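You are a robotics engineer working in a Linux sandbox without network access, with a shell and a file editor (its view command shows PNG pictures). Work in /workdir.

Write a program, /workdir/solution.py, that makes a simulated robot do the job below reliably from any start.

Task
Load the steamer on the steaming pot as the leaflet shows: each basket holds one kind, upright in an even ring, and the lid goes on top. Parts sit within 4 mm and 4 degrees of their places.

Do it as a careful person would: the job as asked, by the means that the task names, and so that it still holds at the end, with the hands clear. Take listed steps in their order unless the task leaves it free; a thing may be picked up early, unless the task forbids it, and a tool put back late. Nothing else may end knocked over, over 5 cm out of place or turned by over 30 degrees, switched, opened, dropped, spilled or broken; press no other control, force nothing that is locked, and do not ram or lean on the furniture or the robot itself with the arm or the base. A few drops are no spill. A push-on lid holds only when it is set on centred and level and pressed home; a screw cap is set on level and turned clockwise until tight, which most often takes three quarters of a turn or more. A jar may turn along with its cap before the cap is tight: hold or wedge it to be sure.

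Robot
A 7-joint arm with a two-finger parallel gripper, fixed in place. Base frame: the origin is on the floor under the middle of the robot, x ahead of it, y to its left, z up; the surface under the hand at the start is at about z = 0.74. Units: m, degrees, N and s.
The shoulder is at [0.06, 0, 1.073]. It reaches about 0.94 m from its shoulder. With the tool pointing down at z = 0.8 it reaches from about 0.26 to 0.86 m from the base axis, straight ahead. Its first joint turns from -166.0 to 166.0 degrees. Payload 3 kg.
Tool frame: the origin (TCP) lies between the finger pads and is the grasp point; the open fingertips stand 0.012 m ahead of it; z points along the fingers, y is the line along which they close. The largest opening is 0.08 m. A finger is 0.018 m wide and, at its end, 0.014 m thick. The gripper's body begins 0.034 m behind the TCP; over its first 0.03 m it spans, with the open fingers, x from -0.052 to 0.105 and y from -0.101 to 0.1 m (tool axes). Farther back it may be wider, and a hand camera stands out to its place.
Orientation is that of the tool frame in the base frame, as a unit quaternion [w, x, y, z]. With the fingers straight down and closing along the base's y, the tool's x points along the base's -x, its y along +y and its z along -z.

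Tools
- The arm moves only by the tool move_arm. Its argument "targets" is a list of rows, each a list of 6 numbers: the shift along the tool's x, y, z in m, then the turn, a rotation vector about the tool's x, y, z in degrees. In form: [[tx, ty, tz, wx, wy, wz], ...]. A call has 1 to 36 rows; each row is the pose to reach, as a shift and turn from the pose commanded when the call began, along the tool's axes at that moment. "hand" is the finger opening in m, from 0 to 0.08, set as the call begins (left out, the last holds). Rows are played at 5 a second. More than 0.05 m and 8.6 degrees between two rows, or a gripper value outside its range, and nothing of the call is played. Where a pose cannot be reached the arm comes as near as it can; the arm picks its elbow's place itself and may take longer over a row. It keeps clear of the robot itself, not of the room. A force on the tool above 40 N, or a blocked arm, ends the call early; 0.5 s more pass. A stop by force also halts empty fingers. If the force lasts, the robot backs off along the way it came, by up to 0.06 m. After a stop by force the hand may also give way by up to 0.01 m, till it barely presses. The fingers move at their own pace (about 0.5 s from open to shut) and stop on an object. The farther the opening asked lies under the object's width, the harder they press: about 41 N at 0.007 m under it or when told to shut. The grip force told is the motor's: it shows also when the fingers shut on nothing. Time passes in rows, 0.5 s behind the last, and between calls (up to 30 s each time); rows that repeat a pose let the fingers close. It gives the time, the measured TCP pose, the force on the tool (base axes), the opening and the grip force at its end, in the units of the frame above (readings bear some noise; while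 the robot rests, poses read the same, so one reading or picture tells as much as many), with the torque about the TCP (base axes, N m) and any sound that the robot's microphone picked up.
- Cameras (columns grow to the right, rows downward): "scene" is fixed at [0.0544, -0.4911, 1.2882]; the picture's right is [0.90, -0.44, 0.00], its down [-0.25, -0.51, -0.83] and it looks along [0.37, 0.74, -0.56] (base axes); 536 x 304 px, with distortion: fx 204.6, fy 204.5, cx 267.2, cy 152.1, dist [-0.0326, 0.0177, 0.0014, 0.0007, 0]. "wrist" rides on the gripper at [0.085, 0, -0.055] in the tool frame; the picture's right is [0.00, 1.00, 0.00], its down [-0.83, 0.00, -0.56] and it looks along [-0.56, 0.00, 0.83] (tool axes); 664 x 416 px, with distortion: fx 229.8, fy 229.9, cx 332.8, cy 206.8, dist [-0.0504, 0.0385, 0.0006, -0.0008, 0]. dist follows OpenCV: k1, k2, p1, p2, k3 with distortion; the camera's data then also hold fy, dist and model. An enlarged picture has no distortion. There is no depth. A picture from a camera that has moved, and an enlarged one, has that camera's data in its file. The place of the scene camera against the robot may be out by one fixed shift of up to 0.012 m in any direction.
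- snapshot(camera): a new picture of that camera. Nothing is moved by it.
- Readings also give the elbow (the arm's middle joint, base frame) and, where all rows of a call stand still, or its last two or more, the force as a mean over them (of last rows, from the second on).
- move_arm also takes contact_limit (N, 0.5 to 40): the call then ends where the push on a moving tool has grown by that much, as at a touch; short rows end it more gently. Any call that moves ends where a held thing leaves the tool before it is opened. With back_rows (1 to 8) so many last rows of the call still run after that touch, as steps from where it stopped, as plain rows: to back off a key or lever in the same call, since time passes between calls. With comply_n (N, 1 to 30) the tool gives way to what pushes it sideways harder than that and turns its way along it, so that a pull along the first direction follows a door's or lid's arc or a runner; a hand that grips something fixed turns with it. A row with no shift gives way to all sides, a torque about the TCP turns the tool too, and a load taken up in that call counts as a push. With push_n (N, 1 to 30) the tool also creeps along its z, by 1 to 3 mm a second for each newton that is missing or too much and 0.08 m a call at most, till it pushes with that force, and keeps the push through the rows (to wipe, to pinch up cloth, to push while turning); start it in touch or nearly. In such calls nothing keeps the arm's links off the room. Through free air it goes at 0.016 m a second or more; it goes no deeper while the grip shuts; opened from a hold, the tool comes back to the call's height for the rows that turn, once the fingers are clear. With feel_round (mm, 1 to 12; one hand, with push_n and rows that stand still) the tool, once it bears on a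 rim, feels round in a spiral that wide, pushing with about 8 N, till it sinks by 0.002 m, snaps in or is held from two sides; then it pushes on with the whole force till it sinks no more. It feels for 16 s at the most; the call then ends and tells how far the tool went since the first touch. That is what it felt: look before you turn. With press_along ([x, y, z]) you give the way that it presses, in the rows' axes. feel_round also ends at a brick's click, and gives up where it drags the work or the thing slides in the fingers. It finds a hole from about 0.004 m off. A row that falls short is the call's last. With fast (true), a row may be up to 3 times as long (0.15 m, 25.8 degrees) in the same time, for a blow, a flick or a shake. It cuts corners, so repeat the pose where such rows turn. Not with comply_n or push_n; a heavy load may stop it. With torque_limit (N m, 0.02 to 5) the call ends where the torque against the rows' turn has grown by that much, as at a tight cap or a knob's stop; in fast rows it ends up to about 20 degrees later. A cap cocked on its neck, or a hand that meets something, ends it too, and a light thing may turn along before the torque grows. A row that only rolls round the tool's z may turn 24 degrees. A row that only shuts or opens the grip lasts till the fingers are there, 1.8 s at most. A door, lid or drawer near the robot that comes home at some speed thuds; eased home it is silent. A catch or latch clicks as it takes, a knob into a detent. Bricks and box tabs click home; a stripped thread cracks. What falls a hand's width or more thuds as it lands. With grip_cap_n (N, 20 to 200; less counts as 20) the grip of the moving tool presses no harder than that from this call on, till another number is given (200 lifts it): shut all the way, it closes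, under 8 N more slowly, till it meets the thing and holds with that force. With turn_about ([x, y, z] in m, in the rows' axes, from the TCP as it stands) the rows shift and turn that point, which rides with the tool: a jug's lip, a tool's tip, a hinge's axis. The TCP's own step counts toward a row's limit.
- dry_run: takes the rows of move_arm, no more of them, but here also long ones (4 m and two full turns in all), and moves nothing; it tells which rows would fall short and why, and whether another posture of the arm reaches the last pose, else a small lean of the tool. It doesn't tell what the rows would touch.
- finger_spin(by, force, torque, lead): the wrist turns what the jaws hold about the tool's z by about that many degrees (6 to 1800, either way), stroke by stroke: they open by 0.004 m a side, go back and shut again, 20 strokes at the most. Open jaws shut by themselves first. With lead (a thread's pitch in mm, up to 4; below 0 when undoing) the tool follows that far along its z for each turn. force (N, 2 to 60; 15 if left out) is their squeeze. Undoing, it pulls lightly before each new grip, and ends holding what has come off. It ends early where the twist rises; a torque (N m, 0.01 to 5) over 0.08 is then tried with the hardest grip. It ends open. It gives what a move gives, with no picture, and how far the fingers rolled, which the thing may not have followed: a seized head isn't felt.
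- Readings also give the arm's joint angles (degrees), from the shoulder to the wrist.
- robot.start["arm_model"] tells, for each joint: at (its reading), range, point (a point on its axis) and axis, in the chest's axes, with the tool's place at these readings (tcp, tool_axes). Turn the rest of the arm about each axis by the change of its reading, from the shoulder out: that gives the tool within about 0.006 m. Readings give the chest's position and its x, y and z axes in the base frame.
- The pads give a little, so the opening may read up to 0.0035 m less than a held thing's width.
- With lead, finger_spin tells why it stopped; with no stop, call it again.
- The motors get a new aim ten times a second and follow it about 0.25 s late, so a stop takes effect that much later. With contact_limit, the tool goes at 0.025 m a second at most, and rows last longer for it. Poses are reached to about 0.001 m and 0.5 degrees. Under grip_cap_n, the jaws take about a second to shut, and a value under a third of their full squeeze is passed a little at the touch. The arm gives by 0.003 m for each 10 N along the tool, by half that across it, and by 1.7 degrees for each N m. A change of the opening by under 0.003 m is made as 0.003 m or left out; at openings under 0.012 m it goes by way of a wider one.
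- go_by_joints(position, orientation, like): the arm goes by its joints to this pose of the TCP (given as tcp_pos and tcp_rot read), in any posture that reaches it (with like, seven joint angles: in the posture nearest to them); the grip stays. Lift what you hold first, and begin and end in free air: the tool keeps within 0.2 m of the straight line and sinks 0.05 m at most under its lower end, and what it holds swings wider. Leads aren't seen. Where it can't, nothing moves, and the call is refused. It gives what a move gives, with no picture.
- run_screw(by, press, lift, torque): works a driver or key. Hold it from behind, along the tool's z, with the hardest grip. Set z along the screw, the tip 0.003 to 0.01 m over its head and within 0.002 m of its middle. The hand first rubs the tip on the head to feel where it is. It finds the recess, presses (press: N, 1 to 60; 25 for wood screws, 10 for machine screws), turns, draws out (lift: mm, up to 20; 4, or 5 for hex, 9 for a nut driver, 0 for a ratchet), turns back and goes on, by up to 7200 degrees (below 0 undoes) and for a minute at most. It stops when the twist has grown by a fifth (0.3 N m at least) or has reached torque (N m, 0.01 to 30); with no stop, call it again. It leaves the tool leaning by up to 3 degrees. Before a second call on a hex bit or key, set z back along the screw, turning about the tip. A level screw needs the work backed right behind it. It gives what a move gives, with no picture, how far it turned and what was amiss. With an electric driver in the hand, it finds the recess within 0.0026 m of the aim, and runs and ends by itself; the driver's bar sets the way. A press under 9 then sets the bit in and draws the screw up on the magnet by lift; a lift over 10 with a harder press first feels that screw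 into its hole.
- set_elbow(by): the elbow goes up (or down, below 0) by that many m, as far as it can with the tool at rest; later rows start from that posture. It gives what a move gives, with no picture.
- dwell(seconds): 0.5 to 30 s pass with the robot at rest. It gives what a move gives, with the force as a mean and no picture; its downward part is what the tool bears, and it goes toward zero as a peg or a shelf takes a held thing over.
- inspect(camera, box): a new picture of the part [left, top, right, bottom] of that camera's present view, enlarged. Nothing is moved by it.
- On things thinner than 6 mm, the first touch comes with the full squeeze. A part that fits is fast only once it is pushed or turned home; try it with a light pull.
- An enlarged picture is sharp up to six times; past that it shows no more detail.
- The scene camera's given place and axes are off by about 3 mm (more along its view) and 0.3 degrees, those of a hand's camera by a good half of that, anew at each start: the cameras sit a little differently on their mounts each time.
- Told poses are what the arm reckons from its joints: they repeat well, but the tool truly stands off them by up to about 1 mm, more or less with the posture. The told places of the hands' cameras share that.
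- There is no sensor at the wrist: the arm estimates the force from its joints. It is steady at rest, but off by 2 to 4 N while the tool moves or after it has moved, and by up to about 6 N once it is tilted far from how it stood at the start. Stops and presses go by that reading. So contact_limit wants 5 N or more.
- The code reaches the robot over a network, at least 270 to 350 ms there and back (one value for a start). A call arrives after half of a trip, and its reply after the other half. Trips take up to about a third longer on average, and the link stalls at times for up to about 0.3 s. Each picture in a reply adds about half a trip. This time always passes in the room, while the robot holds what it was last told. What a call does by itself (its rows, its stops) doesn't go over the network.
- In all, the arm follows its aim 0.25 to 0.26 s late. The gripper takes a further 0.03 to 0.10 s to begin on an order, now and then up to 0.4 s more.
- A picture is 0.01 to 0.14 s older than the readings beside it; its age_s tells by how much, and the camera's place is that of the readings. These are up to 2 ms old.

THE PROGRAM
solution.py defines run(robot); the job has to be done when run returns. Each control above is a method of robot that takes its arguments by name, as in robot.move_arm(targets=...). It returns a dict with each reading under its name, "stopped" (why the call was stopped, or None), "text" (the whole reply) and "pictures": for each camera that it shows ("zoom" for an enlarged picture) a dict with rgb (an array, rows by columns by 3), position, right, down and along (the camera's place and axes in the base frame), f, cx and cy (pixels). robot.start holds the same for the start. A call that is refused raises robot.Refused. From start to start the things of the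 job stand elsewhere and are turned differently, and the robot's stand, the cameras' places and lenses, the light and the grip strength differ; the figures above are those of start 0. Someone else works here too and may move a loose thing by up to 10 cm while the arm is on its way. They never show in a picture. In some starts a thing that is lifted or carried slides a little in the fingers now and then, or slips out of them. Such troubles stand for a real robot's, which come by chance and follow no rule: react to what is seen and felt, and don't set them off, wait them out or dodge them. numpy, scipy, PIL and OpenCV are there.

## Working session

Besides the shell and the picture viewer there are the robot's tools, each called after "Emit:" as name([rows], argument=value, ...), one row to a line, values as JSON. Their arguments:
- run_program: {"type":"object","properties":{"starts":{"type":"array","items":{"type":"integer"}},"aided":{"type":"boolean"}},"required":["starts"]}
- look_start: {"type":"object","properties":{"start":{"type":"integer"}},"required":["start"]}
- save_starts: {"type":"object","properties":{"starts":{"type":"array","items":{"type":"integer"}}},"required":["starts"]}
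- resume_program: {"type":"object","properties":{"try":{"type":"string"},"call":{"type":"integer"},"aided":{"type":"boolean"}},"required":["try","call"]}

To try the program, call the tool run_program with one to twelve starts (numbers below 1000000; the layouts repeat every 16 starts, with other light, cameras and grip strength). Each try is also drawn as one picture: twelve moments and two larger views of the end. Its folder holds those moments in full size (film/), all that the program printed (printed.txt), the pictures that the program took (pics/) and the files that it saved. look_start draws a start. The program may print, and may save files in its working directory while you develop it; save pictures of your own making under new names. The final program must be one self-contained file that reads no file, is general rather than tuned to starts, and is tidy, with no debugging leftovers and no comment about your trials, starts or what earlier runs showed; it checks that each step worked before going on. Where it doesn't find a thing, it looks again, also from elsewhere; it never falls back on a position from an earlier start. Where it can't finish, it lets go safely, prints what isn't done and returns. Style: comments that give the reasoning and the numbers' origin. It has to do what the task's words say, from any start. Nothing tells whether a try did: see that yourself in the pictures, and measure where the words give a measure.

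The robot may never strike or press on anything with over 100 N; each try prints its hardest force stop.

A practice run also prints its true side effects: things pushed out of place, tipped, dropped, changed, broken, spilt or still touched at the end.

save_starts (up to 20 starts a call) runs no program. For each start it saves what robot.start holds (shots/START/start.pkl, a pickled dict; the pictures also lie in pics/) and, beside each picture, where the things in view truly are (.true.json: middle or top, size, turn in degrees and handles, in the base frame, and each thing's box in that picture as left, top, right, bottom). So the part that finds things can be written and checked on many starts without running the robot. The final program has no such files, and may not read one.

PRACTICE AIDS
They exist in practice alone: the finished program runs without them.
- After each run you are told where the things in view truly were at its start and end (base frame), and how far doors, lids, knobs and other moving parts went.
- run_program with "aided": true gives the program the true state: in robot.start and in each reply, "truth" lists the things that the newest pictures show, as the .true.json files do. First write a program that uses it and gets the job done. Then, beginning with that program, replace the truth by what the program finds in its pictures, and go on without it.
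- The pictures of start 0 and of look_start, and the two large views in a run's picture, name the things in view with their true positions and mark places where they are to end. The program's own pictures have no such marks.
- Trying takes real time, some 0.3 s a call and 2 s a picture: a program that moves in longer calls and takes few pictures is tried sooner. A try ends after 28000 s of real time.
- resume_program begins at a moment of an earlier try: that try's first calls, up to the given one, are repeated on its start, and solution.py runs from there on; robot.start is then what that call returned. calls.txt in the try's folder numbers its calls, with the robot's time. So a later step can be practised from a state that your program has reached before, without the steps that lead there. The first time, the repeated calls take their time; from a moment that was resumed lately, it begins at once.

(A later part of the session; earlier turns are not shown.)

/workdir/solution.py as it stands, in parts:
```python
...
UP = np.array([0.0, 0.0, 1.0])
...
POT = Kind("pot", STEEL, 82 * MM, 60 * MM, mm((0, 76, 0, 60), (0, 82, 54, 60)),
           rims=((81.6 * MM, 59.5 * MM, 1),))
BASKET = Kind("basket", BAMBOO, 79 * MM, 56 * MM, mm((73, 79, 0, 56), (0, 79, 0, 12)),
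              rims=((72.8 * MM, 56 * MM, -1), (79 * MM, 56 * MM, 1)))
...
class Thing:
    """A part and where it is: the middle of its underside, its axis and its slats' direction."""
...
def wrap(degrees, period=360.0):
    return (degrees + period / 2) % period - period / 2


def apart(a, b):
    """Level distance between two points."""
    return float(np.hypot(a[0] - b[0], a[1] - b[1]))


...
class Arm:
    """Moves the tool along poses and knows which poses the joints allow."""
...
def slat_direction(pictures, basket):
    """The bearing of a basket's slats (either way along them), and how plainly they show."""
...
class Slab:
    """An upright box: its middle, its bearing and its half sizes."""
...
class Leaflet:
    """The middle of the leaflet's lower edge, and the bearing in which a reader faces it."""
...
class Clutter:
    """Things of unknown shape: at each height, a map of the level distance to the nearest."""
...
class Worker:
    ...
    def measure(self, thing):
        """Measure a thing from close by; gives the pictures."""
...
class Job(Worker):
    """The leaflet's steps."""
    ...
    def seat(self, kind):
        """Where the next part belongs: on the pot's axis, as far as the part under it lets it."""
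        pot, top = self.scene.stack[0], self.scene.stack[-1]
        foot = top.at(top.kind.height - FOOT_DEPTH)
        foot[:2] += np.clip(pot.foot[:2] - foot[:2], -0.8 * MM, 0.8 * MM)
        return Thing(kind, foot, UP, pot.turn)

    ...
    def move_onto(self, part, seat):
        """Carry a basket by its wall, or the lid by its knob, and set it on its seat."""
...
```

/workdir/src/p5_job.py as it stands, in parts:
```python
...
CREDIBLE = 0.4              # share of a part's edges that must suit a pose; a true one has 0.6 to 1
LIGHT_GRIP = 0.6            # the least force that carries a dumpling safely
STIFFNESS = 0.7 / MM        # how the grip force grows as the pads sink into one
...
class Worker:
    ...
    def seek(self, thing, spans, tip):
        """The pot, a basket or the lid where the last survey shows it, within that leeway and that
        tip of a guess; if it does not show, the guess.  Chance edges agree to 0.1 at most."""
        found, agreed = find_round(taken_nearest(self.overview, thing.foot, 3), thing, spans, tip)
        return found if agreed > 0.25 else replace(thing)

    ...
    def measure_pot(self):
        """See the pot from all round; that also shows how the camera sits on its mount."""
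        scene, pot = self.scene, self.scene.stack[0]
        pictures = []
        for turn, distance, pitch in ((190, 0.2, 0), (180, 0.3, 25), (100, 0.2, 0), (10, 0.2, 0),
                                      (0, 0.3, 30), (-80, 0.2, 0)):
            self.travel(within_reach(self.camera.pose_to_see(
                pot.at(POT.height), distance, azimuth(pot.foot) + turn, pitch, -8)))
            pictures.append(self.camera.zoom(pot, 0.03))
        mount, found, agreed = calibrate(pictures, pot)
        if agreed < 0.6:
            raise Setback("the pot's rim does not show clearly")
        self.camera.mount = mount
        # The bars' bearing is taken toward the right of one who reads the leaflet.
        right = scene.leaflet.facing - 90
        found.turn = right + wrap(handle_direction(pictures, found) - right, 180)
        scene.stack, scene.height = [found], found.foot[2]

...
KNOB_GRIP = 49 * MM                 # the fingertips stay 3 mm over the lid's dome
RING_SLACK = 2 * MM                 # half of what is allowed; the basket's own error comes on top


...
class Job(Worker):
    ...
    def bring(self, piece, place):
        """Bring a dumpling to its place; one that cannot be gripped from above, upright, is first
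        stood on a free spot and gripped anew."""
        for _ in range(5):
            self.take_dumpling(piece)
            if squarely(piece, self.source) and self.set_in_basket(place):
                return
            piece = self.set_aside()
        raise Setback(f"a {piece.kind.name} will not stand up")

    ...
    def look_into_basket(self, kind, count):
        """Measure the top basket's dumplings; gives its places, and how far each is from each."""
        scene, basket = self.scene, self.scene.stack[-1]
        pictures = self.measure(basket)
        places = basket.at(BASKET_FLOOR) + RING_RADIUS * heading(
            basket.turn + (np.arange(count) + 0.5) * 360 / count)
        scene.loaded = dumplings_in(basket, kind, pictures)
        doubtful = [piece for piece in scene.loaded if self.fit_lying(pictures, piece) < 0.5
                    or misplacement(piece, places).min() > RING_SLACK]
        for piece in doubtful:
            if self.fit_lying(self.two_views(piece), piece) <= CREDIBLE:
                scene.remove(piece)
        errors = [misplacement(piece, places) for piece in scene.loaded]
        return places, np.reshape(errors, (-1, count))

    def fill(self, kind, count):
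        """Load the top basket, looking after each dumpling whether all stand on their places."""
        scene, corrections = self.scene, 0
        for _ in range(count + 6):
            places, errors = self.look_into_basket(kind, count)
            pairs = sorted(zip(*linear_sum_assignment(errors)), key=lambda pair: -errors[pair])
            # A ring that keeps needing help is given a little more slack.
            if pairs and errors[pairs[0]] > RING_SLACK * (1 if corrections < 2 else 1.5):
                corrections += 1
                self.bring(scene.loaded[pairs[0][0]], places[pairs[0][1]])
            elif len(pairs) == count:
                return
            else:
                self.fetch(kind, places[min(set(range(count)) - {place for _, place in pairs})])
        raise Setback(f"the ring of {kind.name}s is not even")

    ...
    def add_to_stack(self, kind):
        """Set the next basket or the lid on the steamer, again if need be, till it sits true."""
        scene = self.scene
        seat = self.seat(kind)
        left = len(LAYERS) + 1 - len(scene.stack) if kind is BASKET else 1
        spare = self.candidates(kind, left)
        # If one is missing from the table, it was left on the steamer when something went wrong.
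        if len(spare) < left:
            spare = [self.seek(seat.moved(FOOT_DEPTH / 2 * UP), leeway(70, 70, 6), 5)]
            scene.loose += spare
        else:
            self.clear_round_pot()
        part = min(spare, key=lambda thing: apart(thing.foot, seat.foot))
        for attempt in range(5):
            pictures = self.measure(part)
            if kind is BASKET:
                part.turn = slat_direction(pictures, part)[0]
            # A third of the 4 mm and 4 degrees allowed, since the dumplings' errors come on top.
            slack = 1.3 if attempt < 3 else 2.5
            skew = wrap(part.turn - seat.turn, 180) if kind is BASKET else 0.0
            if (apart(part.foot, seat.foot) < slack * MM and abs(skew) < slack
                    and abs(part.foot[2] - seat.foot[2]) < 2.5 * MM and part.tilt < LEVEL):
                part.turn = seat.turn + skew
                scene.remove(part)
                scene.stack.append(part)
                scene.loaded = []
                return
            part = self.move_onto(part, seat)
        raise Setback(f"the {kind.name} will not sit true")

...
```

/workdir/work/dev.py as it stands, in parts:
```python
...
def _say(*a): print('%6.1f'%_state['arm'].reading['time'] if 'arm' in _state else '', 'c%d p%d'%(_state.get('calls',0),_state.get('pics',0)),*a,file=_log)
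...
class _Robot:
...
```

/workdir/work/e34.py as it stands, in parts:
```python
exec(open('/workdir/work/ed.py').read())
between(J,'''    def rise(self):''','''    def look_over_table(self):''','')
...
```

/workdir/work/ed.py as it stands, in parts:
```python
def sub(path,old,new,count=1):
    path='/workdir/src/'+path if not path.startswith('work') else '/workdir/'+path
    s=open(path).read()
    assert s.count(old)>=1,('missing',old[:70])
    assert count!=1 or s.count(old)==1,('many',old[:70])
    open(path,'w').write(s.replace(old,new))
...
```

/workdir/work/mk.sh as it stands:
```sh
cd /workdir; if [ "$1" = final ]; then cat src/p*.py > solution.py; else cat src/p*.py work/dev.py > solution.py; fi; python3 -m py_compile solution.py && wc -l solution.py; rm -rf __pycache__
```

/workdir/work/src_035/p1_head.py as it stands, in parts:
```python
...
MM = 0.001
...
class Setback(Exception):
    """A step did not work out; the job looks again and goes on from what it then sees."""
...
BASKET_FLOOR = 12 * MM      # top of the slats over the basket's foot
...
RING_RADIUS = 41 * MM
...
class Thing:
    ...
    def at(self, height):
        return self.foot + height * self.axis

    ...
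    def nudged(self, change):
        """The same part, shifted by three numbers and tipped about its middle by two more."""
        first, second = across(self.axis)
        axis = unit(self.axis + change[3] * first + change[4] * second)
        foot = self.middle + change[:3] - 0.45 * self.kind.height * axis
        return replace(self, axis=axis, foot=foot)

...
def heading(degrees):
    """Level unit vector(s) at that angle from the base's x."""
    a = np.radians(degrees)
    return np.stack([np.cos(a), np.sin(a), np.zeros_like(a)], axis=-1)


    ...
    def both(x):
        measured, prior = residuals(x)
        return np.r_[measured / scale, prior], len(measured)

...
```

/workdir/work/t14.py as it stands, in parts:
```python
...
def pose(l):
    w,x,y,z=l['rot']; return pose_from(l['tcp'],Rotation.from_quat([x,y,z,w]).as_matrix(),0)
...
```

View /workdir/work/a.png

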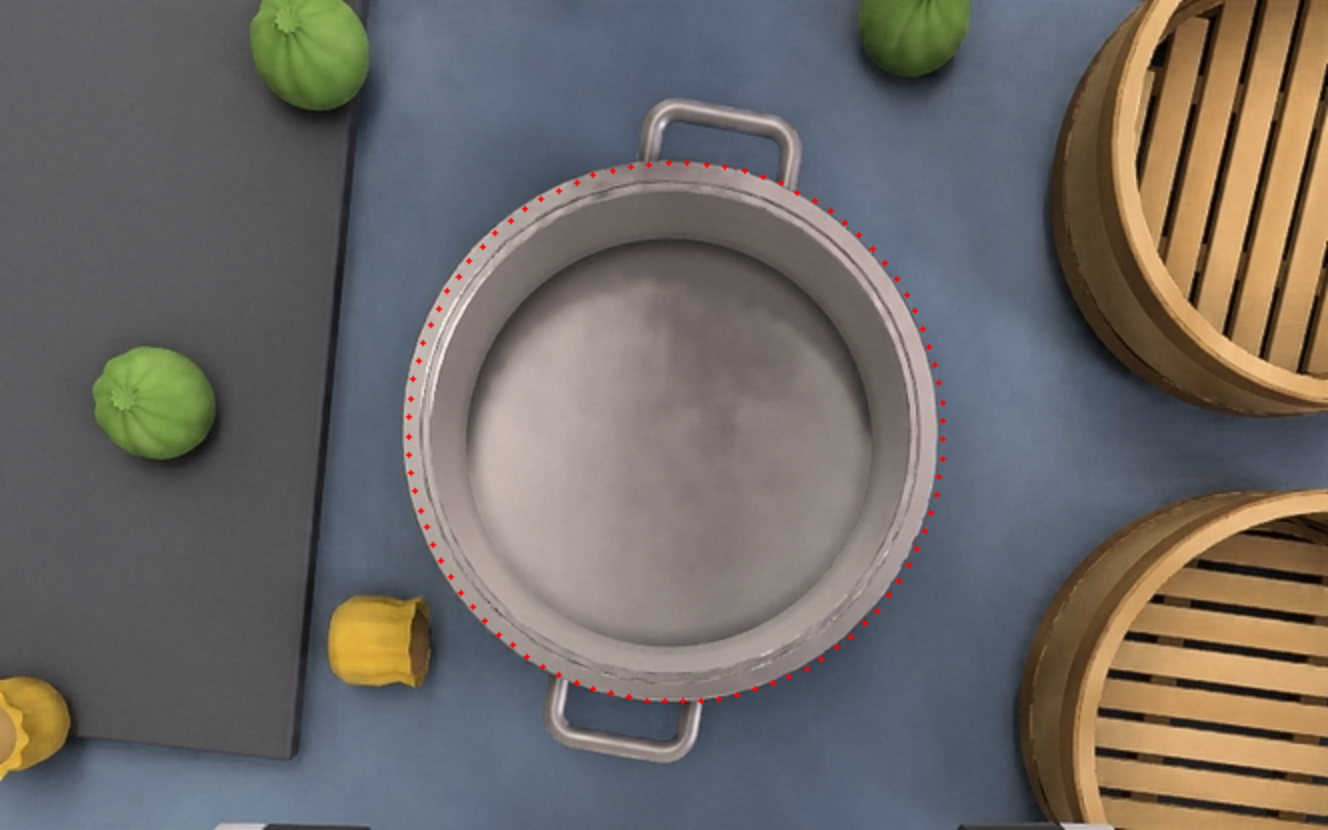

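```bash
cd /workdir && awk '$4=="inspect"||$4=="snapshot"{n++; if(n==253||n==258||n==259||n==264) print n,$0}' runs/036_start69/calls.txt; cp solution.py work/sol_036.py; cat > work/x8.py <<'EOF'

def run(robot):
    rb=_Robot(robot); job=Job(rb); sc=job.scene; arm=job.arm; last={}
    job.camera.mount=np.array([-3.1,.5,-.4,-2.,-1.,-1.5])*1e-3; job.camera.cast=np.float32([0,.06,-.04])
    def report(tag):
        T={}
        for x in _state.get('truth') or []:
            if ('basket' in x['name'] or 'pot' in x['name'] or 'lid' in x['name']) and apart(x['centre'],(.351,.384))<.03:
                T[x['name'][-3:]+'%d'%round((x['centre'][2]-.77)/.048)]='(%.1f %.1f %.1f y%s t%s)'%(x['centre'][0]*1e3-351,x['centre'][1]*1e3-384,x['centre'][2]*1e3,x['yaw'],x['tilt'])
        ch={k:v for k,v in T.items() if last.get(k)!=v}; last.update(T)
        if ch: _say('   TRUE',tag,' '.join(k+v for k,v in sorted(ch.items())),'F',arm.reading['force'])
    _n=Arm.note
    def note(s,r,y=None): _n(s,r,y); report('z%.0f gap%.0f'%(s.pose[2]*1e3,s.opening*1e3))
    Arm.note=note
    pot=Thing(POT,np.array([.3512,.3838,.7395]),UP,-47.9)
    sc.stack=[pot,Thing(BASKET,np.array([.351,.3834,.7915]),UP,-47.6),Thing(BASKET,np.array([.3513,.383,.8396]),UP,-47.8)]
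    sc.leaflet=Leaflet(np.array([.49,.575,.74]),46); sc.slate=Slab(np.array([.55,.22,.74]),-48,np.array([.11,.11,.01]))
    sc.clutter=Clutter(np.array([.75]),np.ones((350,550,1)))
    part=Thing(BASKET,np.array([.353,.3825,.8875]),UP,-47.7); sc.loose=[part]; seat=job.seat(BASKET)
    try:
        for i in range(8):
            P=job.measure(part); part.turn=slat_direction(P,part)[0]
            _say('=== attempt',i,(part.foot-pot.foot)*1e3,'skew %.1f'%wrap(part.turn-pot.turn,180))
            part=job.move_onto(part,seat)
    except Exception: _say(_tb.format_exc())
EOF
cat src/p*.py work/dev.py work/x8.py > solution.py
```

```text
253 1009 1733.4 s inspect
258 1031 1767.7 s inspect
259 1034 1774.7 s inspect
264 1054 1802.7 s inspect
```

Emit:
resume_program(try="036_start69", call=1031, aided=true)

```text
start 69: the program crashed; ended at 1768 s after 0 calls; force stops 0; side effects: none; picture: runs/037_start69/film.png
truly, at the start (base frame, m): steaming pot middle [0.351, 0.384, 0.77], turned -48.0 degrees; bamboo basket middle [0.246, 0.588, 0.768], turned -46.0 degrees; white bun middle [0.693, 0.331, 0.756], turned 91.0 degrees; white bun middle [0.656, 0.176, 0.766], turned 163.0 degrees; white bun middle [0.606, 0.226, 0.766], turned 119.0 degrees; white bun middle [0.268, 0.219, 0.756], turned -158.0 degrees; bamboo basket middle [0.132, 0.809, 0.768], turned 26.0 degrees; round green dumpling middle [0.364, 0.206, 0.764], turned -64.0 degrees; round green dumpling middle [0.193, 0.32, 0.754], turned 27.0 degrees; round green dumpling middle [0.472, 0.097, 0.764], turned 18.0 degrees; round green dumpling middle [0.481, 0.264, 0.764], turned -140.0 degrees; bamboo basket middle [0.127, 0.445, 0.768], turned 41.0 degrees; open yellow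 dumpling middle [0.592, 0.319, 0.765], turned -173.0 degrees; open yellow dumpling middle [0.758, 0.171, 0.755], turned 115.0 degrees; open yellow dumpling middle [0.473, 0.376, 0.755], turned -130.0 degrees; open yellow dumpling middle [0.411, 0.038, 0.755], turned -158.0 degrees
truly, at the end (base frame, m): steaming pot middle [0.351, 0.384, 0.77], turned -48.0 degrees; bamboo basket middle [0.35, 0.384, 0.868], turned -48.0 degrees; white bun middle [0.349, 0.342, 0.82], turned -136.0 degrees; bamboo basket middle [0.352, 0.384, 0.916], turned -48.0 degrees; round green dumpling middle [0.31, 0.385, 0.867], turned 42.0 degrees; round green dumpling middle [0.349, 0.342, 0.867], turned -38.0 degrees; round green dumpling middle [0.353, 0.424, 0.867], turned 158.0 degrees; round green dumpling middle [0.391, 0.381, 0.867], turned -37.0 degrees; bamboo basket middle [0.35, 0.384, 0.82], turned -48.0 degrees; open yellow dumpling middle [0.632, 0.336, 0.755], turned -135.0 degrees; open yellow dumpling middle [0.758, 0.171, 0.755], turned 115.0 degrees; open yellow dumpling middle [0.563, 0.13, 0.765], turned -16.0 degrees; open yellow dumpling middle [0.411, 0.038, 0.755], turned -158.0 degrees; open yellow dumpling middle [0.492, -0.025, 0.755], turned 57.0 degrees; bamboo lid middle [-0.055, 0.559, 0.769], turned -60.0 degrees; leaflet middle [0.535, 0.628, 0.873], turned -44.0 degrees
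Traceback (most recent call last):
  File "solution.py", line 2219, in run
    rb=_Robot(robot); job=Job(rb); sc=job.scene; arm=job.arm; last={}
                          ~~~^^^^
  File "solution.py", line 1431, in __init__
    self.camera = Camera(self.arm)
                  ~~~~~~^^^^^^^^^^
  File "solution.py", line 1372, in __init__
    data, tool = arm.robot.start["pictures"]["wrist"], axes_of(arm.pose)
                 ~~~~~~~~~~~~~~~~~~~~~~~~~~~^^^^^^^^^
KeyError: 'wrist'
```

```bash
cd /workdir && sed -i 's|rb=_Robot(robot); job=Job(rb);|rb=_Robot(robot); rb.start=dict(robot.start,pictures=robot.snapshot(camera="wrist")["pictures"]); job=Job(rb);|' work/x8.py && cat src/p*.py work/dev.py work/x8.py > solution.py
```

```text
(no output)
```

Emit:
resume_program(try="036_start69", call=1031, aided=true)

```text
start 69: the program ran to its end; ended at 2030 s after 172 calls; force stops 0; side effects: none; picture: runs/038_start69/film.png
truly, at the start (base frame, m): steaming pot middle [0.351, 0.384, 0.77], turned -48.0 degrees; bamboo basket middle [0.246, 0.588, 0.768], turned -46.0 degrees; white bun middle [0.693, 0.331, 0.756], turned 91.0 degrees; white bun middle [0.656, 0.176, 0.766], turned 163.0 degrees; white bun middle [0.606, 0.226, 0.766], turned 119.0 degrees; white bun middle [0.268, 0.219, 0.756], turned -158.0 degrees; bamboo basket middle [0.132, 0.809, 0.768], turned 26.0 degrees; round green dumpling middle [0.364, 0.206, 0.764], turned -64.0 degrees; round green dumpling middle [0.193, 0.32, 0.754], turned 27.0 degrees; round green dumpling middle [0.472, 0.097, 0.764], turned 18.0 degrees; round green dumpling middle [0.481, 0.264, 0.764], turned -140.0 degrees; bamboo basket middle [0.127, 0.445, 0.768], turned 41.0 degrees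; open yellow dumpling middle [0.592, 0.319, 0.765], turned -173.0 degrees; open yellow dumpling middle [0.758, 0.171, 0.755], turned 115.0 degrees; open yellow dumpling middle [0.473, 0.376, 0.755], turned -130.0 degrees; open yellow dumpling middle [0.411, 0.038, 0.755], turned -158.0 degrees
truly, at the end (base frame, m): steaming pot middle [0.351, 0.384, 0.77], turned -48.0 degrees; bamboo basket middle [0.352, 0.384, 0.868], turned -51.0 degrees; white bun middle [0.349, 0.342, 0.82], turned -136.0 degrees; white bun middle [0.309, 0.384, 0.82], turned 87.0 degrees; bamboo basket middle [0.35, 0.384, 0.916], turned -48.0 degrees; round green dumpling middle [0.311, 0.387, 0.867], turned 41.0 degrees; round green dumpling middle [0.349, 0.343, 0.867], turned -40.0 degrees; round green dumpling middle [0.355, 0.425, 0.867], turned 156.0 degrees; round green dumpling middle [0.391, 0.381, 0.867], turned -38.0 degrees; bamboo basket middle [0.351, 0.383, 0.82], turned -49.0 degrees; open yellow dumpling middle [0.632, 0.336, 0.755], turned -135.0 degrees; open yellow dumpling middle [0.758, 0.171, 0.755], turned 115.0 degrees; open yellow dumpling middle [0.563, 0.13, 0.765], turned -16.0 degrees; open yellow dumpling middle [0.411, 0.038, 0.755], turned -158.0 degrees; open yellow dumpling middle [0.492, -0.025, 0.755], turned 57.0 degrees; bamboo lid middle [-0.055, 0.559, 0.769], turned -60.0 degrees
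```

```bash
cd /workdir && grep -v 'confirm' runs/038_start69/dev.txt | cut -c1-190
```

```text
1769.5 c1 p0    TRUE z1112 gap30 ket1(-1.0 0.0 820.0 y-48.0 t0) ket2(-1.0 0.0 868.0 y-48.0 t0) ket3(1.0 0.0 916.0 y-48.0 t0) pot0(0.0 0.0 770.0 y-48.0 t0) F [-0.9, 1.2, 0.6]
1777.6 c6 p2 measure basket [352.7 382.9 887.2] tilt 0.0 turn -47.7 ag 0.92  | err [ 0.7 -1.1 -0.8] true tilt 0 yaw -48.0
1777.6 c6 p2 === attempt 0 [  1.5  -0.9 147.7] skew 0.2
1790.0 c13 p4    TRUE z928 gap5 ket1(0.0 -1.0 820.0 y-49.0 t0) ket2(1.0 -2.0 868.0 y-50.0 t0) ket3(3.0 -4.0 916.0 y-52.0 t0) F [-1.6, 0.6, 1.8]
1793.2 c15 p4    TRUE z993 gap5 ket4(2.0 -4.0 980.0 y-52.0 t0) F [-0.8, 0.9, -1.5]
1793.2 c15 p4  took [287.2 345.1 928.2 120.    0.    0. ] open 30 gap 5.0 F 25.7 Fs  mid [  0.3 -76.5  15.9] J [65.2, -17.2, -8.6, 149.5, -3.4, 47.8, -60.5]
1794.4 c16 p4    TRUE z959 gap5 ket4(-8.0 15.0 946.0 y-52.0 t0) F [0.0, -0.7, 1.3]
1796.2 c18 p5    TRUE z959 gap5 ket4(1.0 -3.0 946.0 y-52.0 t0) F [-0.5, 2.3, -0.3]
1796.2 c19 p6  held: mid [  4.5 -76.3  16.9] axis [ -1.2  -0.  -57.3] basket [354.3 380.1 916.2] tilt 1.1 turn -52.4 ag 0.80 F 26.3  | err [ 2.  -1.4 -0.8] true tilt 0 yaw -52.0
1798.2 c20 p6    TRUE z950 gap5 ket3(-2.0 0.0 937.0 y-47.0 t1) F [0.0, 1.1, 0.9]
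1799.5 c21 p6    TRUE z942 gap5 ket3(-1.0 0.0 929.0 y-47.0 t2) F [0.4, 1.0, 1.1]
1801.1 c22 p6    TRUE z930 gap5 ket2(1.0 -1.0 868.0 y-50.0 t0) ket3(-1.0 0.0 918.0 y-47.0 t1) F [-0.2, 0.6, 1.9]
1802.3 c23 p6    TRUE z930 gap30 ket2(0.0 -1.0 868.0 y-50.0 t0) ket3(-1.0 0.0 916.0 y-47.0 t0) F [-0.6, 0.9, 1.7]
1804.2 c24 p6  let go [286.  344.1 929.7 124.4  -1.2  -0. ] basket [351.2 383.4 887.8] tilt 0.1 turn -47.9  | err [ 1.2 -0.7 -0.2] true tilt 0 yaw -47.0
1811.8 c28 p8 measure basket [351.4 383.7 887.3] tilt 0.0 turn -47.9 ag 0.87  | err [ 1.4 -0.3 -0.7] true tilt 0 yaw -47.0
1811.8 c28 p8 === attempt 1 [  0.2  -0.1 147.8] skew 1.4
1822.6 c34 p10    TRUE z928 gap6 ket2(1.0 -1.0 868.0 y-50.0 t0) ket3(3.0 -1.0 916.0 y-50.0 t0) F [-0.3, 0.7, 1.8]
1825.8 c36 p10    TRUE z993 gap6 ket4(2.0 0.0 980.0 y-50.0 t0) F [-0.7, 0.4, -1.9]
1825.8 c36 p10  took [338.3 309.1 928.3 -10.    0.    0. ] open 30 gap 6.2 F 26.5 Fs  mid [ 0.1 75.4 16.2] J [50.7, -16.4, -2.7, 149.0, -1.0, 47.4, 59.1]
1827.1 c37 p10    TRUE z959 gap6 ket4(22.0 -5.0 947.0 y-51.0 t0) F [-1.0, 1.0, 1.2]
1829.0 c39 p11    TRUE z958 gap6 ket4(2.0 -1.0 945.0 y-51.0 t1) F [0.4, 0.8, -0.1]
1829.0 c40 p12  held: mid [-2.6 75.5 17.7] axis [  0.7   0.5 -57.3] basket [353.6 382.8 914.9] tilt 1.0 turn -50.8 ag 1.00 F 25.6  | err [ 0.4  0.3 -2.1] true tilt 1 yaw -51.0
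1831.0 c41 p12    TRUE z951 gap6 ket4(0.0 0.0 939.0 y-48.0 t1) F [-0.6, 1.1, 1.1]
1832.2 c42 p12    TRUE z941 gap6 ket3(0.0 0.0 929.0 y-48.0 t1) F [-0.5, 1.0, -0.1]
1833.6 c43 p12    TRUE z930 gap6 ket3(-1.0 -1.0 917.0 y-48.0 t1) F [-1.1, 0.5, 0.7]
1834.9 c44 p12    TRUE z930 gap30 ket3(-1.0 -1.0 916.0 y-48.0 t0) F [-1.1, 0.4, 1.7]
1836.7 c45 p12  let go [337.9 309.3 929.9  -8.3   0.7   0.5] basket [350.6 383.1 887.3] tilt 0.2 turn -47.5  | err [ 0.7  0.1 -0.7] true tilt 0 yaw -48.0
1844.4 c49 p14 measure basket [351.1 382.1 887.5] tilt 0.0 turn -47.5 ag 0.96  | err [ 1.1 -0.9 -0.5] true tilt 0 yaw -48.0
1844.4 c49 p14 === attempt 2 [ -0.1  -1.7 148. ] skew 0.9
1858.2 c57 p16    TRUE z993 gap6 ket4(-1.0 -1.0 980.0 y-48.0 t1) F [0.5, 0.6, -1.3]
1858.2 c57 p16  took [293.1 333.4 928.5 130.    0.    0. ] open 30 gap 6.2 F 25.7 Fs  mid [  1.3 -75.6  16. ] J [65.7, -18.4, -10.7, 150.6, -4.4, 47.8, -71.7]
1859.5 c58 p16    TRUE z959 gap6 ket4(-13.0 16.0 946.0 y-49.0 t0) F [0.1, 1.1, -0.6]
1861.3 c60 p17    TRUE z959 gap6 ket4(-1.0 0.0 945.0 y-49.0 t1) F [-1.0, 1.6, -1.0]
1861.3 c61 p18  held: mid [  1.8 -75.3  16.6] axis [ -1.4  -0.8 -57.3] basket [352.  381.1 916.4] tilt 1.8 turn -49.8 ag 0.96 F 25.6  | err [ 1.9 -2.  -0.6] true tilt 1 yaw -49.0
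1863.4 c62 p18    TRUE z949 gap6 ket3(-1.0 1.0 937.0 y-47.0 t1) F [0.0, 0.9, 0.4]
1864.6 c63 p18    TRUE z940 gap6 ket3(0.0 1.0 928.0 y-47.0 t2) F [-0.5, 1.2, 0.9]
1866.0 c64 p18    TRUE z930 gap6 ket2(0.0 0.0 868.0 y-50.0 t0) ket3(-1.0 1.0 918.0 y-47.0 t2) F [0.8, 1.0, 2.1]
1867.3 c65 p18    TRUE z929 gap30 ket3(-1.0 2.0 916.0 y-47.0 t0) F [0.0, 0.9, 1.7]
1869.1 c66 p18  let go [293.4 335.1 928.4 131.2  -1.4  -0.8] basket [350.9 384.4 889.1] tilt 0.3 turn -47.8  | err [ 0.9 -1.7  1.1] true tilt 0 yaw -47.0
1876.8 c70 p20 measure basket [351.5 385.4 887.3] tilt 0.0 turn -47.8 ag 0.93  | err [ 1.5 -0.6 -0.7] true tilt 0 yaw -47.0
1876.8 c70 p20 === attempt 3 [  0.3   1.6 147.8] skew 1.4
1887.2 c76 p22    TRUE z928 gap5 ket3(-1.0 1.0 916.0 y-47.0 t0) F [-0.1, 0.6, 2.3]
1890.4 c78 p22    TRUE z993 gap5 ket4(-1.0 2.0 980.0 y-47.0 t0) F [-1.0, 1.8, -1.6]
1890.4 c78 p22  took [351.5 309.7 928.3   0.    0.    0. ] open 30 gap 5.2 F 26.1 Fs  mid [ 0.5 75.7 16.1] J [51.5, -14.8, -4.8, 147.4, -1.8, 47.3, 48.4]
1891.7 c79 p22    TRUE z959 gap5 ket4(18.0 -1.0 946.0 y-48.0 t0) F [-0.5, 2.7, 1.1]
1893.5 c81 p23    TRUE z960 gap5 ket4(-1.0 0.0 947.0 y-48.0 t0) F [1.1, 0.6, -0.2]
1893.5 c82 p24  held: mid [ 1.3 75.7 17.9] axis [  0.8   0.4 -57.3] basket [350.5 384.1 916.6] tilt 0.6 turn -48.5 ag 0.96 F 26.2  | err [ 0.3  0.2 -2.4] true tilt 0 yaw -48.0
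1895.5 c83 p24    TRUE z950 gap5 ket3(-1.0 -1.0 938.0 y-48.0 t1) F [0.3, -0.1, 1.5]
1896.6 c84 p24    TRUE z942 gap5 ket3(0.0 0.0 930.0 y-48.0 t1) F [-0.6, 0.5, 0.7]
1898.2 c85 p24    TRUE z930 gap5 ket3(-1.0 -1.0 917.0 y-48.0 t1) F [-0.4, 0.7, 1.6]
1899.5 c86 p24    TRUE z930 gap30 ket3(-1.0 -1.0 916.0 y-48.0 t0) F [-0.2, 0.7, 2.8]
1901.3 c87 p24  let go [351.5 308.  930.2  -0.9   0.8   0.4] basket [351.1 383.3 887. ] tilt 0.2 turn -47.7  | err [ 1.2  0.4 -1. ] true tilt 0 yaw -48.0
1908.8 c91 p26 measure basket [351.1 382.1 887.2] tilt 0.0 turn -47.7 ag 0.93  | err [ 1.1 -0.9 -0.8] true tilt 0 yaw -48.0
1908.8 c91 p26 === attempt 4 [ -0.1  -1.7 147.7] skew 0.9
1919.3 c97 p28    TRUE z929 gap6 ket1(-1.0 -1.0 820.0 y-49.0 t0) F [0.2, -0.2, 1.8]
1922.6 c99 p28    TRUE z993 gap6 ket4(-1.0 -2.0 979.0 y-48.0 t1) F [-0.5, 0.1, -1.4]
1922.6 c99 p28  took [293.1 333.5 928.2 130.    0.    0. ] open 30 gap 6.2 F 26.4 Fs  mid [  0.9 -75.4  16.7] J [63.1, -18.2, -8.0, 150.6, -3.5, 47.7, -72.1]
1923.8 c100 p28    TRUE z958 gap6 ket4(-13.0 17.0 945.0 y-49.0 t0) F [0.9, 0.9, 1.1]
1925.5 c102 p29    TRUE z959 gap6 ket4(-1.0 -1.0 946.0 y-49.0 t1) F [-0.7, 1.1, -0.9]
1925.5 c103 p30  held: mid [  1.3 -75.2  17.1] axis [ -1.1  -0.8 -57.3] basket [351.6 381.4 916.9] tilt 1.3 turn -49.8 ag 0.86 F 25.6  | err [ 1.5 -1.  -1.1] true tilt 1 yaw -49.0
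1927.5 c104 p30    TRUE z949 gap6 ket3(0.0 0.0 937.0 y-47.0 t1) F [-1.0, 0.4, 0.7]
1928.6 c105 p30    TRUE z941 gap6 ket3(0.0 1.0 928.0 y-47.0 t1) F [-0.4, 0.7, 0.5]
1930.2 c106 p30    TRUE z929 gap6 ket3(-1.0 2.0 917.0 y-47.0 t1) F [0.7, -0.1, 0.8]
1931.4 c107 p30    TRUE z929 gap30 ket3(-1.0 2.0 916.0 y-47.0 t0) F [0.7, 0.0, 0.8]
1933.3 c108 p30  let go [293.5 335.2 928.9 130.9  -1.1  -0.8] basket [350.6 384.7 888. ] tilt 0.2 turn -47.6  | err [ 0.5 -1.2 -0. ] true tilt 0 yaw -47.0
1941.1 c112 p32 measure basket [351.7 385.6 887.6] tilt 0.0 turn -47.6 ag 0.97  | err [ 1.7 -0.4 -0.4] true tilt 0 yaw -47.0
1941.1 c112 p32 === attempt 5 [  0.5   1.8 148.1] skew 1.4
1951.8 c118 p34    TRUE z928 gap6 ket3(0.0 1.0 916.0 y-48.0 t0) F [-1.2, 0.3, 1.5]
1955.0 c120 p34    TRUE z994 gap6 ket4(0.0 1.0 981.0 y-48.0 t0) F [-0.2, 1.2, -1.8]
1955.0 c120 p34  took [351.7 309.9 928.6   0.    0.    0. ] open 30 gap 5.5 F 25.5 Fs  mid [ 1.1 76.1 15.6] J [46.6, -14.8, 0.1, 147.4, -0.1, 47.3, 46.6]
1956.3 c121 p34    TRUE z958 gap6 ket4(19.0 0.0 946.0 y-49.0 t0) F [0.5, -0.2, 1.0]
1958.0 c123 p35    TRUE z958 gap6 ket4(-1.0 -1.0 946.0 y-49.0 t0) F [2.0, 1.2, -0.2]
1958.0 c124 p36  held: mid [ 0.9 75.9 17.3] axis [  0.9   0.3 -57.3] basket [350.9 383.3 915.9] tilt 1.1 turn -49.5 ag 0.96 F 26.8  | err [ 0.4  0.5 -2.1] true tilt 0 yaw -49.0
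1960.1 c125 p36    TRUE z950 gap6 ket3(0.0 -1.0 938.0 y-48.0 t1) F [0.0, 0.7, -0.1]
1961.3 c126 p36    TRUE z942 gap6 ket3(-1.0 -1.0 930.0 y-47.0 t1) F [0.5, 0.3, 1.3]
1962.7 c127 p36    TRUE z930 gap6 ket3(0.0 -1.0 918.0 y-48.0 t1) F [-0.6, 0.5, 0.5]
1964.0 c128 p36    TRUE z930 gap30 ket3(0.0 -1.0 916.0 y-48.0 t0) F [-0.6, 0.9, 0.7]
1965.8 c129 p36  let go [352.5 307.8 929.7   0.2   0.9   0.3] basket [351.6 383.8 887.3] tilt 0.2 turn -48.2  | err [ 0.7  0.8 -0.7] true tilt 0 yaw -48.0
1973.6 c133 p38 measure basket [351.6 382.  887.1] tilt 0.0 turn -48.2 ag 0.97  | err [ 0.6 -1.  -0.9] true tilt 0 yaw -48.0
1973.6 c133 p38 === attempt 6 [  0.4  -1.8 147.6] skew 0.5
1984.0 c139 p40    TRUE z929 gap6 ket1(0.0 -1.0 820.0 y-48.0 t0) ket3(0.0 -2.0 916.0 y-47.0 t0) F [-0.3, 1.3, 2.2]
1987.3 c141 p40    TRUE z994 gap6 ket4(1.0 -2.0 980.0 y-47.0 t1) F [0.2, 1.3, -3.0]
1987.3 c141 p40  took [409.6 430.7 928.1 130.    0.    0. ] open 30 gap 6.0 F 26.3 Fs  mid [ 1.1 75.6 16.8] J [55.9, 6.2, -5.0, 122.8, 0.7, 51.1, -79.4]
1988.6 c142 p40    TRUE z959 gap6 ket4(-12.0 15.0 945.0 y-47.0 t1) F [0.2, -1.1, 0.2]
1990.5 c144 p41    TRUE z959 gap6 ket4(0.0 -1.0 945.0 y-47.0 t1) F [0.1, 1.5, -0.1]
1990.5 c145 p42  held: mid [ 2.6 75.4 17.5] axis [ -0.7   0.4 -57.3] basket [353.7 381.7 915.8] tilt 0.8 turn -45.7 ag 0.86 F 26.1  | err [ 2.4 -1.1 -1.2] true tilt 1 yaw -47.0
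1992.5 c146 p42    TRUE z950 gap6 ket3(-2.0 1.0 937.0 y-49.0 t1) F [0.2, 0.6, 1.4]
1993.6 c147 p42    TRUE z942 gap6 ket3(0.0 2.0 929.0 y-49.0 t1) F [-0.6, 1.0, 0.9]
1995.3 c148 p42    TRUE z930 gap6 ket3(0.0 1.0 916.0 y-49.0 t0) F [0.3, 0.2, 0.9]
1998.3 c150 p42  let go [409.7 431.6 929.8 127.4  -0.7   0.4] basket [352.2 383.4 887.3] tilt 0.4 turn -47.8  | err [ 1.1 -1.5 -0.7] true tilt 0 yaw -49.0
2005.9 c154 p44 measure basket [352.3 384.3 887.1] tilt 0.0 turn -47.8 ag 0.88  | err [ 1.3 -0.7 -0.9] true tilt 0 yaw -49.0
2005.9 c154 p44 === attempt 7 [  1.1   0.5 147.6] skew -0.5
2016.2 c160 p46    TRUE z929 gap6 ket1(0.0 -1.0 820.0 y-49.0 t0) ket2(2.0 0.0 868.0 y-51.0 t0) ket3(3.0 0.0 916.0 y-52.0 t0) F [0.6, 0.4, 2.2]
2019.5 c162 p46    TRUE z994 gap6 ket4(4.0 0.0 980.0 y-52.0 t0) F [-0.8, 1.6, -1.6]
2019.5 c162 p46  took [339.1 309.8 928.1 -10.    0.    0. ] open 30 gap 5.7 F 25.5 Fs  mid [-0.5 76.  17.1] J [50.6, -16.4, -2.7, 148.9, -0.9, 47.5, 58.8]
2020.8 c163 p46    TRUE z959 gap6 ket4(23.0 -4.0 945.0 y-51.0 t0) F [0.5, 0.7, 0.1]
2022.6 c165 p47    TRUE z959 gap6 ket4(2.0 -1.0 945.0 y-51.0 t0) F [1.8, 0.5, -0.4]
2022.6 c166 p48  held: mid [-3.6 75.6 18.7] axis [  1.1   0.6 -57.3] basket [353.9 382.9 915.1] tilt 1.2 turn -51.3 ag 0.94 F 26.1  | err [ 0.4  0.3 -1.9] true tilt 0 yaw -51.0
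2024.6 c167 p48    TRUE z951 gap6 ket3(1.0 0.0 938.0 y-48.0 t1) F [0.5, 1.3, 0.5]
2025.8 c168 p48    TRUE z943 gap6 ket3(0.0 -1.0 930.0 y-48.0 t1) F [0.0, 1.9, 0.4]
2027.2 c169 p48    TRUE z931 gap6 ket2(1.0 0.0 868.0 y-51.0 t0) ket3(-1.0 0.0 918.0 y-48.0 t1) F [0.3, 0.6, 0.5]
2028.5 c170 p48    TRUE z931 gap30 ket3(-1.0 0.0 916.0 y-48.0 t0) F [0.0, 0.3, 1.1]
2030.3 c171 p48  let go [340.4 308.7 930.9  -5.8   1.1   0.6] basket [350.9 383.5 887.2] tilt 0.4 turn -47.9  | err [ 0.8 -0.4 -0.8] true tilt 0 yaw -48.0
```

```bash
cd /workdir && cat > work/e35.py <<'EOF'
exec(open('/workdir/work/ed.py').read())
sub(J,'''        if agreed < 0.6:
            raise Setback("the pot's rim does not show clearly")''','''        # A view may be out by 2 mm with the arm's posture; a third of its edges then still agree.
        if agreed < CHANCE:
            raise Setback("the pot's rim does not show clearly")''')
sub(J,'''        tip of a guess; if it does not show, the guess.  Chance edges agree to 0.1 at most."""''','''        tip of a guess; if it does not show, the guess."""''')
sub(J,'''return found if agreed > 0.25 else replace(thing)''','''return found if agreed > CHANCE else replace(thing)''')
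sub(J,'''LIGHT_GRIP = 0.6 ''','''CHANCE = 0.25               # well over the 0.1 that stray edges reach where no rim is
LIGHT_GRIP = 0.6 ''')
sub(J,'''RING_SLACK = 2 * MM                 # half of what is allowed; the basket's own error comes on top
''','''# Of the 4 mm and 4 degrees allowed, about 1 is kept for the error of measuring.  A tighter limit
# would do harm: gripping a basket anew swivels it, and it drags those under it along.
SEAT_SLACK, TURN_SLACK = 3 * MM, 2.5
RING_SLACK = 2.3 * MM               # half of the basket's own error comes on top
''')
sub(J,'''        scene, basket = self.scene, self.scene.stack[-1]
        pictures = self.measure(basket)
        places = basket.at(BASKET_FLOOR) + RING_RADIUS * heading(
            basket.turn + (np.arange(count) + 0.5) * 360 / count)
''','''        scene, pot, basket = self.scene, self.scene.stack[0], self.scene.stack[-1]
        pictures = self.measure(basket)
        # Laid halfway between the basket's pose and the pot's, the ring is true to both.
        middle = basket.at(BASKET_FLOOR) + (pot.foot - basket.foot) * [0.5, 0.5, 0]
        places = middle + RING_RADIUS * heading(
            (basket.turn + pot.turn) / 2 + (np.arange(count) + 0.5) * 360 / count)
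''')
sub(J,'''RING_SLACK * (1 if corrections < 2 else 1.5)''','''RING_SLACK * (1 if corrections < 2 else 1.3)''')
sub(J,'''        for attempt in range(5):
            pictures = self.measure(part)''','''        for _ in range(5):
            pictures = self.measure(part)''')
sub(J,'''            # A third of the 4 mm and 4 degrees allowed, since the dumplings' errors come on top.
            slack = 1.3 if attempt < 3 else 2.5
            skew = wrap(part.turn - seat.turn, 180) if kind is BASKET else 0.0
            if (apart(part.foot, seat.foot) < slack * MM and abs(skew) < slack
''','''            skew = wrap(part.turn - seat.turn, 180) if kind is BASKET else 0.0
            if (apart(part.foot, scene.stack[0].foot) < SEAT_SLACK and abs(skew) < TURN_SLACK
''')
EOF
python3 work/e35.py && sh work/mk.sh && awk 'length>100{print FILENAME": "FNR}' src/*.py; sed -n '/def add_to_stack/,/will not sit true/p' src/p5_job.py; sed -n '/def seat(/,/return Thing/p' src/p5_job.py
```

```text
2221 solution.py
    def add_to_stack(self, kind):
        """Set the next basket or the lid on the steamer, again if need be, till it sits true."""
        scene = self.scene
        seat = self.seat(kind)
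        left = len(LAYERS) + 1 - len(scene.stack) if kind is BASKET else 1
        spare = self.candidates(kind, left)
        # If one is missing from the table, it was left on the steamer when something went wrong.
        if len(spare) < left:
            spare = [self.seek(seat.moved(FOOT_DEPTH / 2 * UP), leeway(70, 70, 6), 5)]
            scene.loose += spare
        else:
            self.clear_round_pot()
        part = min(spare, key=lambda thing: apart(thing.foot, seat.foot))
        for _ in range(5):
            pictures = self.measure(part)
            if kind is BASKET:
                part.turn = slat_direction(pictures, part)[0]
            skew = wrap(part.turn - seat.turn, 180) if kind is BASKET else 0.0
            if (apart(part.foot, scene.stack[0].foot) < SEAT_SLACK and abs(skew) < TURN_SLACK
                    and abs(part.foot[2] - seat.foot[2]) < 2.5 * MM and part.tilt < LEVEL):
                part.turn = seat.turn + skew
                scene.remove(part)
                scene.stack.append(part)
                scene.loaded = []
                return
            part = self.move_onto(part, seat)
        raise Setback(f"the {kind.name} will not sit true")
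    def seat(self, kind):
        """Where the next part belongs: on the pot's axis, as far as the part under it lets it."""
        pot, top = self.scene.stack[0], self.scene.stack[-1]
        foot = top.at(top.kind.height - FOOT_DEPTH)
        foot[:2] += np.clip(pot.foot[:2] - foot[:2], -0.8 * MM, 0.8 * MM)
        return Thing(kind, foot, UP, pot.turn)
```

```bash
cd /workdir && cat > work/e36.py <<'EOF'
exec(open('/workdir/work/ed.py').read())
sub(J,'''        # Laid halfway between the basket's pose and the pot's, the ring is true to both.
        middle = basket.at(BASKET_FLOOR) + (pot.foot - basket.foot) * [0.5, 0.5, 0]
''','''        # Laid halfway between the basket's pose and the pot's, the ring is true to both.  They
        # differ by no more than the foot ring's play of 2 mm, unless the pot has been nudged.
        middle = basket.at(BASKET_FLOOR) + np.clip((pot.foot - basket.foot) * [0.5, 0.5, 0], -MM, MM)
''')
sub(J,'''middle = basket.at(BASKET_FLOOR) + np.clip((pot.foot - basket.foot) * [0.5, 0.5, 0], -MM, MM)''',
'''middle = basket.at(BASKET_FLOOR) + np.clip((pot.foot - basket.foot) / 2, -MM, MM) * (1 - UP)''')
sub(J,'''apart(part.foot, scene.stack[0].foot) < SEAT_SLACK''','''apart(part.foot, seat.foot) < SEAT_SLACK''')
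sub(J,'''# Of the 4 mm and 4 degrees allowed, about 1 is kept for the error of measuring.  A tighter limit
# would do harm: gripping a basket anew swivels it, and it drags those under it along.
SEAT_SLACK, TURN_SLACK = 3 * MM, 2.5
''','''# Of the 4 mm and 4 degrees allowed, 1.5 are kept for the error of measuring.  A tighter limit
# would do harm: gripping a basket anew swivels it, and it drags those under it along.
SEAT_SLACK, TURN_SLACK = 2.5 * MM, 2.5
''')
EOF
python3 work/e36.py && sh work/mk.sh && awk 'length>100{print FILENAME": "FNR}' src/*.py; diff work/src_035/p5_job.py src/p5_job.py | grep '^[<>]' | tail -50
```

```text
2222 solution.py
>             way = self.route_to(way[-1]) or way
>         if self.arm.turned_over or self.arm.follow(way):
>             self.swing_up()
> 
>     def travel(self, goal):
>         """Go to a pose in free air; where no way is clear from here, begin anew from above."""
>         route = None if self.arm.turned_over else self.route_to(goal)
>         if not route:
>             self.rise()
>             route = self.route_to(goal)
>         if not route:
>             raise Setback("there is no clear way for the hand")
>         self.move(*route)
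>         self.arm.raise_elbow()
<     def rise(self):
<         """Take the hand up to where it clears everything."""
<         pose = self.arm.pose
<         way = subdivide([pose, make_pose([*pose[:2], SURVEY_HEIGHT], pose[3])], 0.05, 45)
<         if self.arm.turned_over or self.arm.follow(map(within_reach, way)):
<             self.swing_up()
< 
<         tip of a guess; if it does not show, the guess.  Chance edges agree to 0.1 at most."""
>         tip of a guess; if it does not show, the guess."""
<         return found if agreed > 0.25 else replace(thing)
>         return found if agreed > CHANCE else replace(thing)
<         if agreed < 0.6:
>         # A view may be out by 2 mm with the arm's posture; a third of its edges then still agree.
>         if agreed < CHANCE:
< RING_SLACK = 2 * MM                 # half of what is allowed; the basket's own error comes on top
> # Of the 4 mm and 4 degrees allowed, 1.5 are kept for the error of measuring.  A tighter limit
> # would do harm: gripping a basket anew swivels it, and it drags those under it along.
> SEAT_SLACK, TURN_SLACK = 2.5 * MM, 2.5
> RING_SLACK = 2.3 * MM               # half of the basket's own error comes on top
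<         scene, basket = self.scene, self.scene.stack[-1]
>         scene, pot, basket = self.scene, self.scene.stack[0], self.scene.stack[-1]
<         places = basket.at(BASKET_FLOOR) + RING_RADIUS * heading(
<             basket.turn + (np.arange(count) + 0.5) * 360 / count)
>         # Laid halfway between the basket's pose and the pot's, the ring is true to both.  They
>         # differ by no more than the foot ring's play of 2 mm, unless the pot has been nudged.
>         middle = basket.at(BASKET_FLOOR) + np.clip((pot.foot - basket.foot) / 2, -MM, MM) * (1 - UP)
>         places = middle + RING_RADIUS * heading(
>             (basket.turn + pot.turn) / 2 + (np.arange(count) + 0.5) * 360 / count)
<             if pairs and errors[pairs[0]] > RING_SLACK * (1 if corrections < 2 else 1.5):
>             if pairs and errors[pairs[0]] > RING_SLACK * (1 if corrections < 2 else 1.3):
<         for attempt in range(5):
>         for _ in range(5):
<             # A third of the 4 mm and 4 degrees allowed, since the dumplings' errors come on top.
<             slack = 1.3 if attempt < 3 else 2.5
<             if (apart(part.foot, seat.foot) < slack * MM and abs(skew) < slack
>             if (apart(part.foot, seat.foot) < SEAT_SLACK and abs(skew) < TURN_SLACK
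```

```bash
cd /workdir && sh work/mk.sh final && cp -r src work/src_039 && cp solution.py work/sol_039.py && tail -3 solution.py
```

```text
2155 solution.py
        print("Not done: " + ", ".join(name for name, _ in steps) + ".")
    else:
        print("The steamer is loaded.")
```

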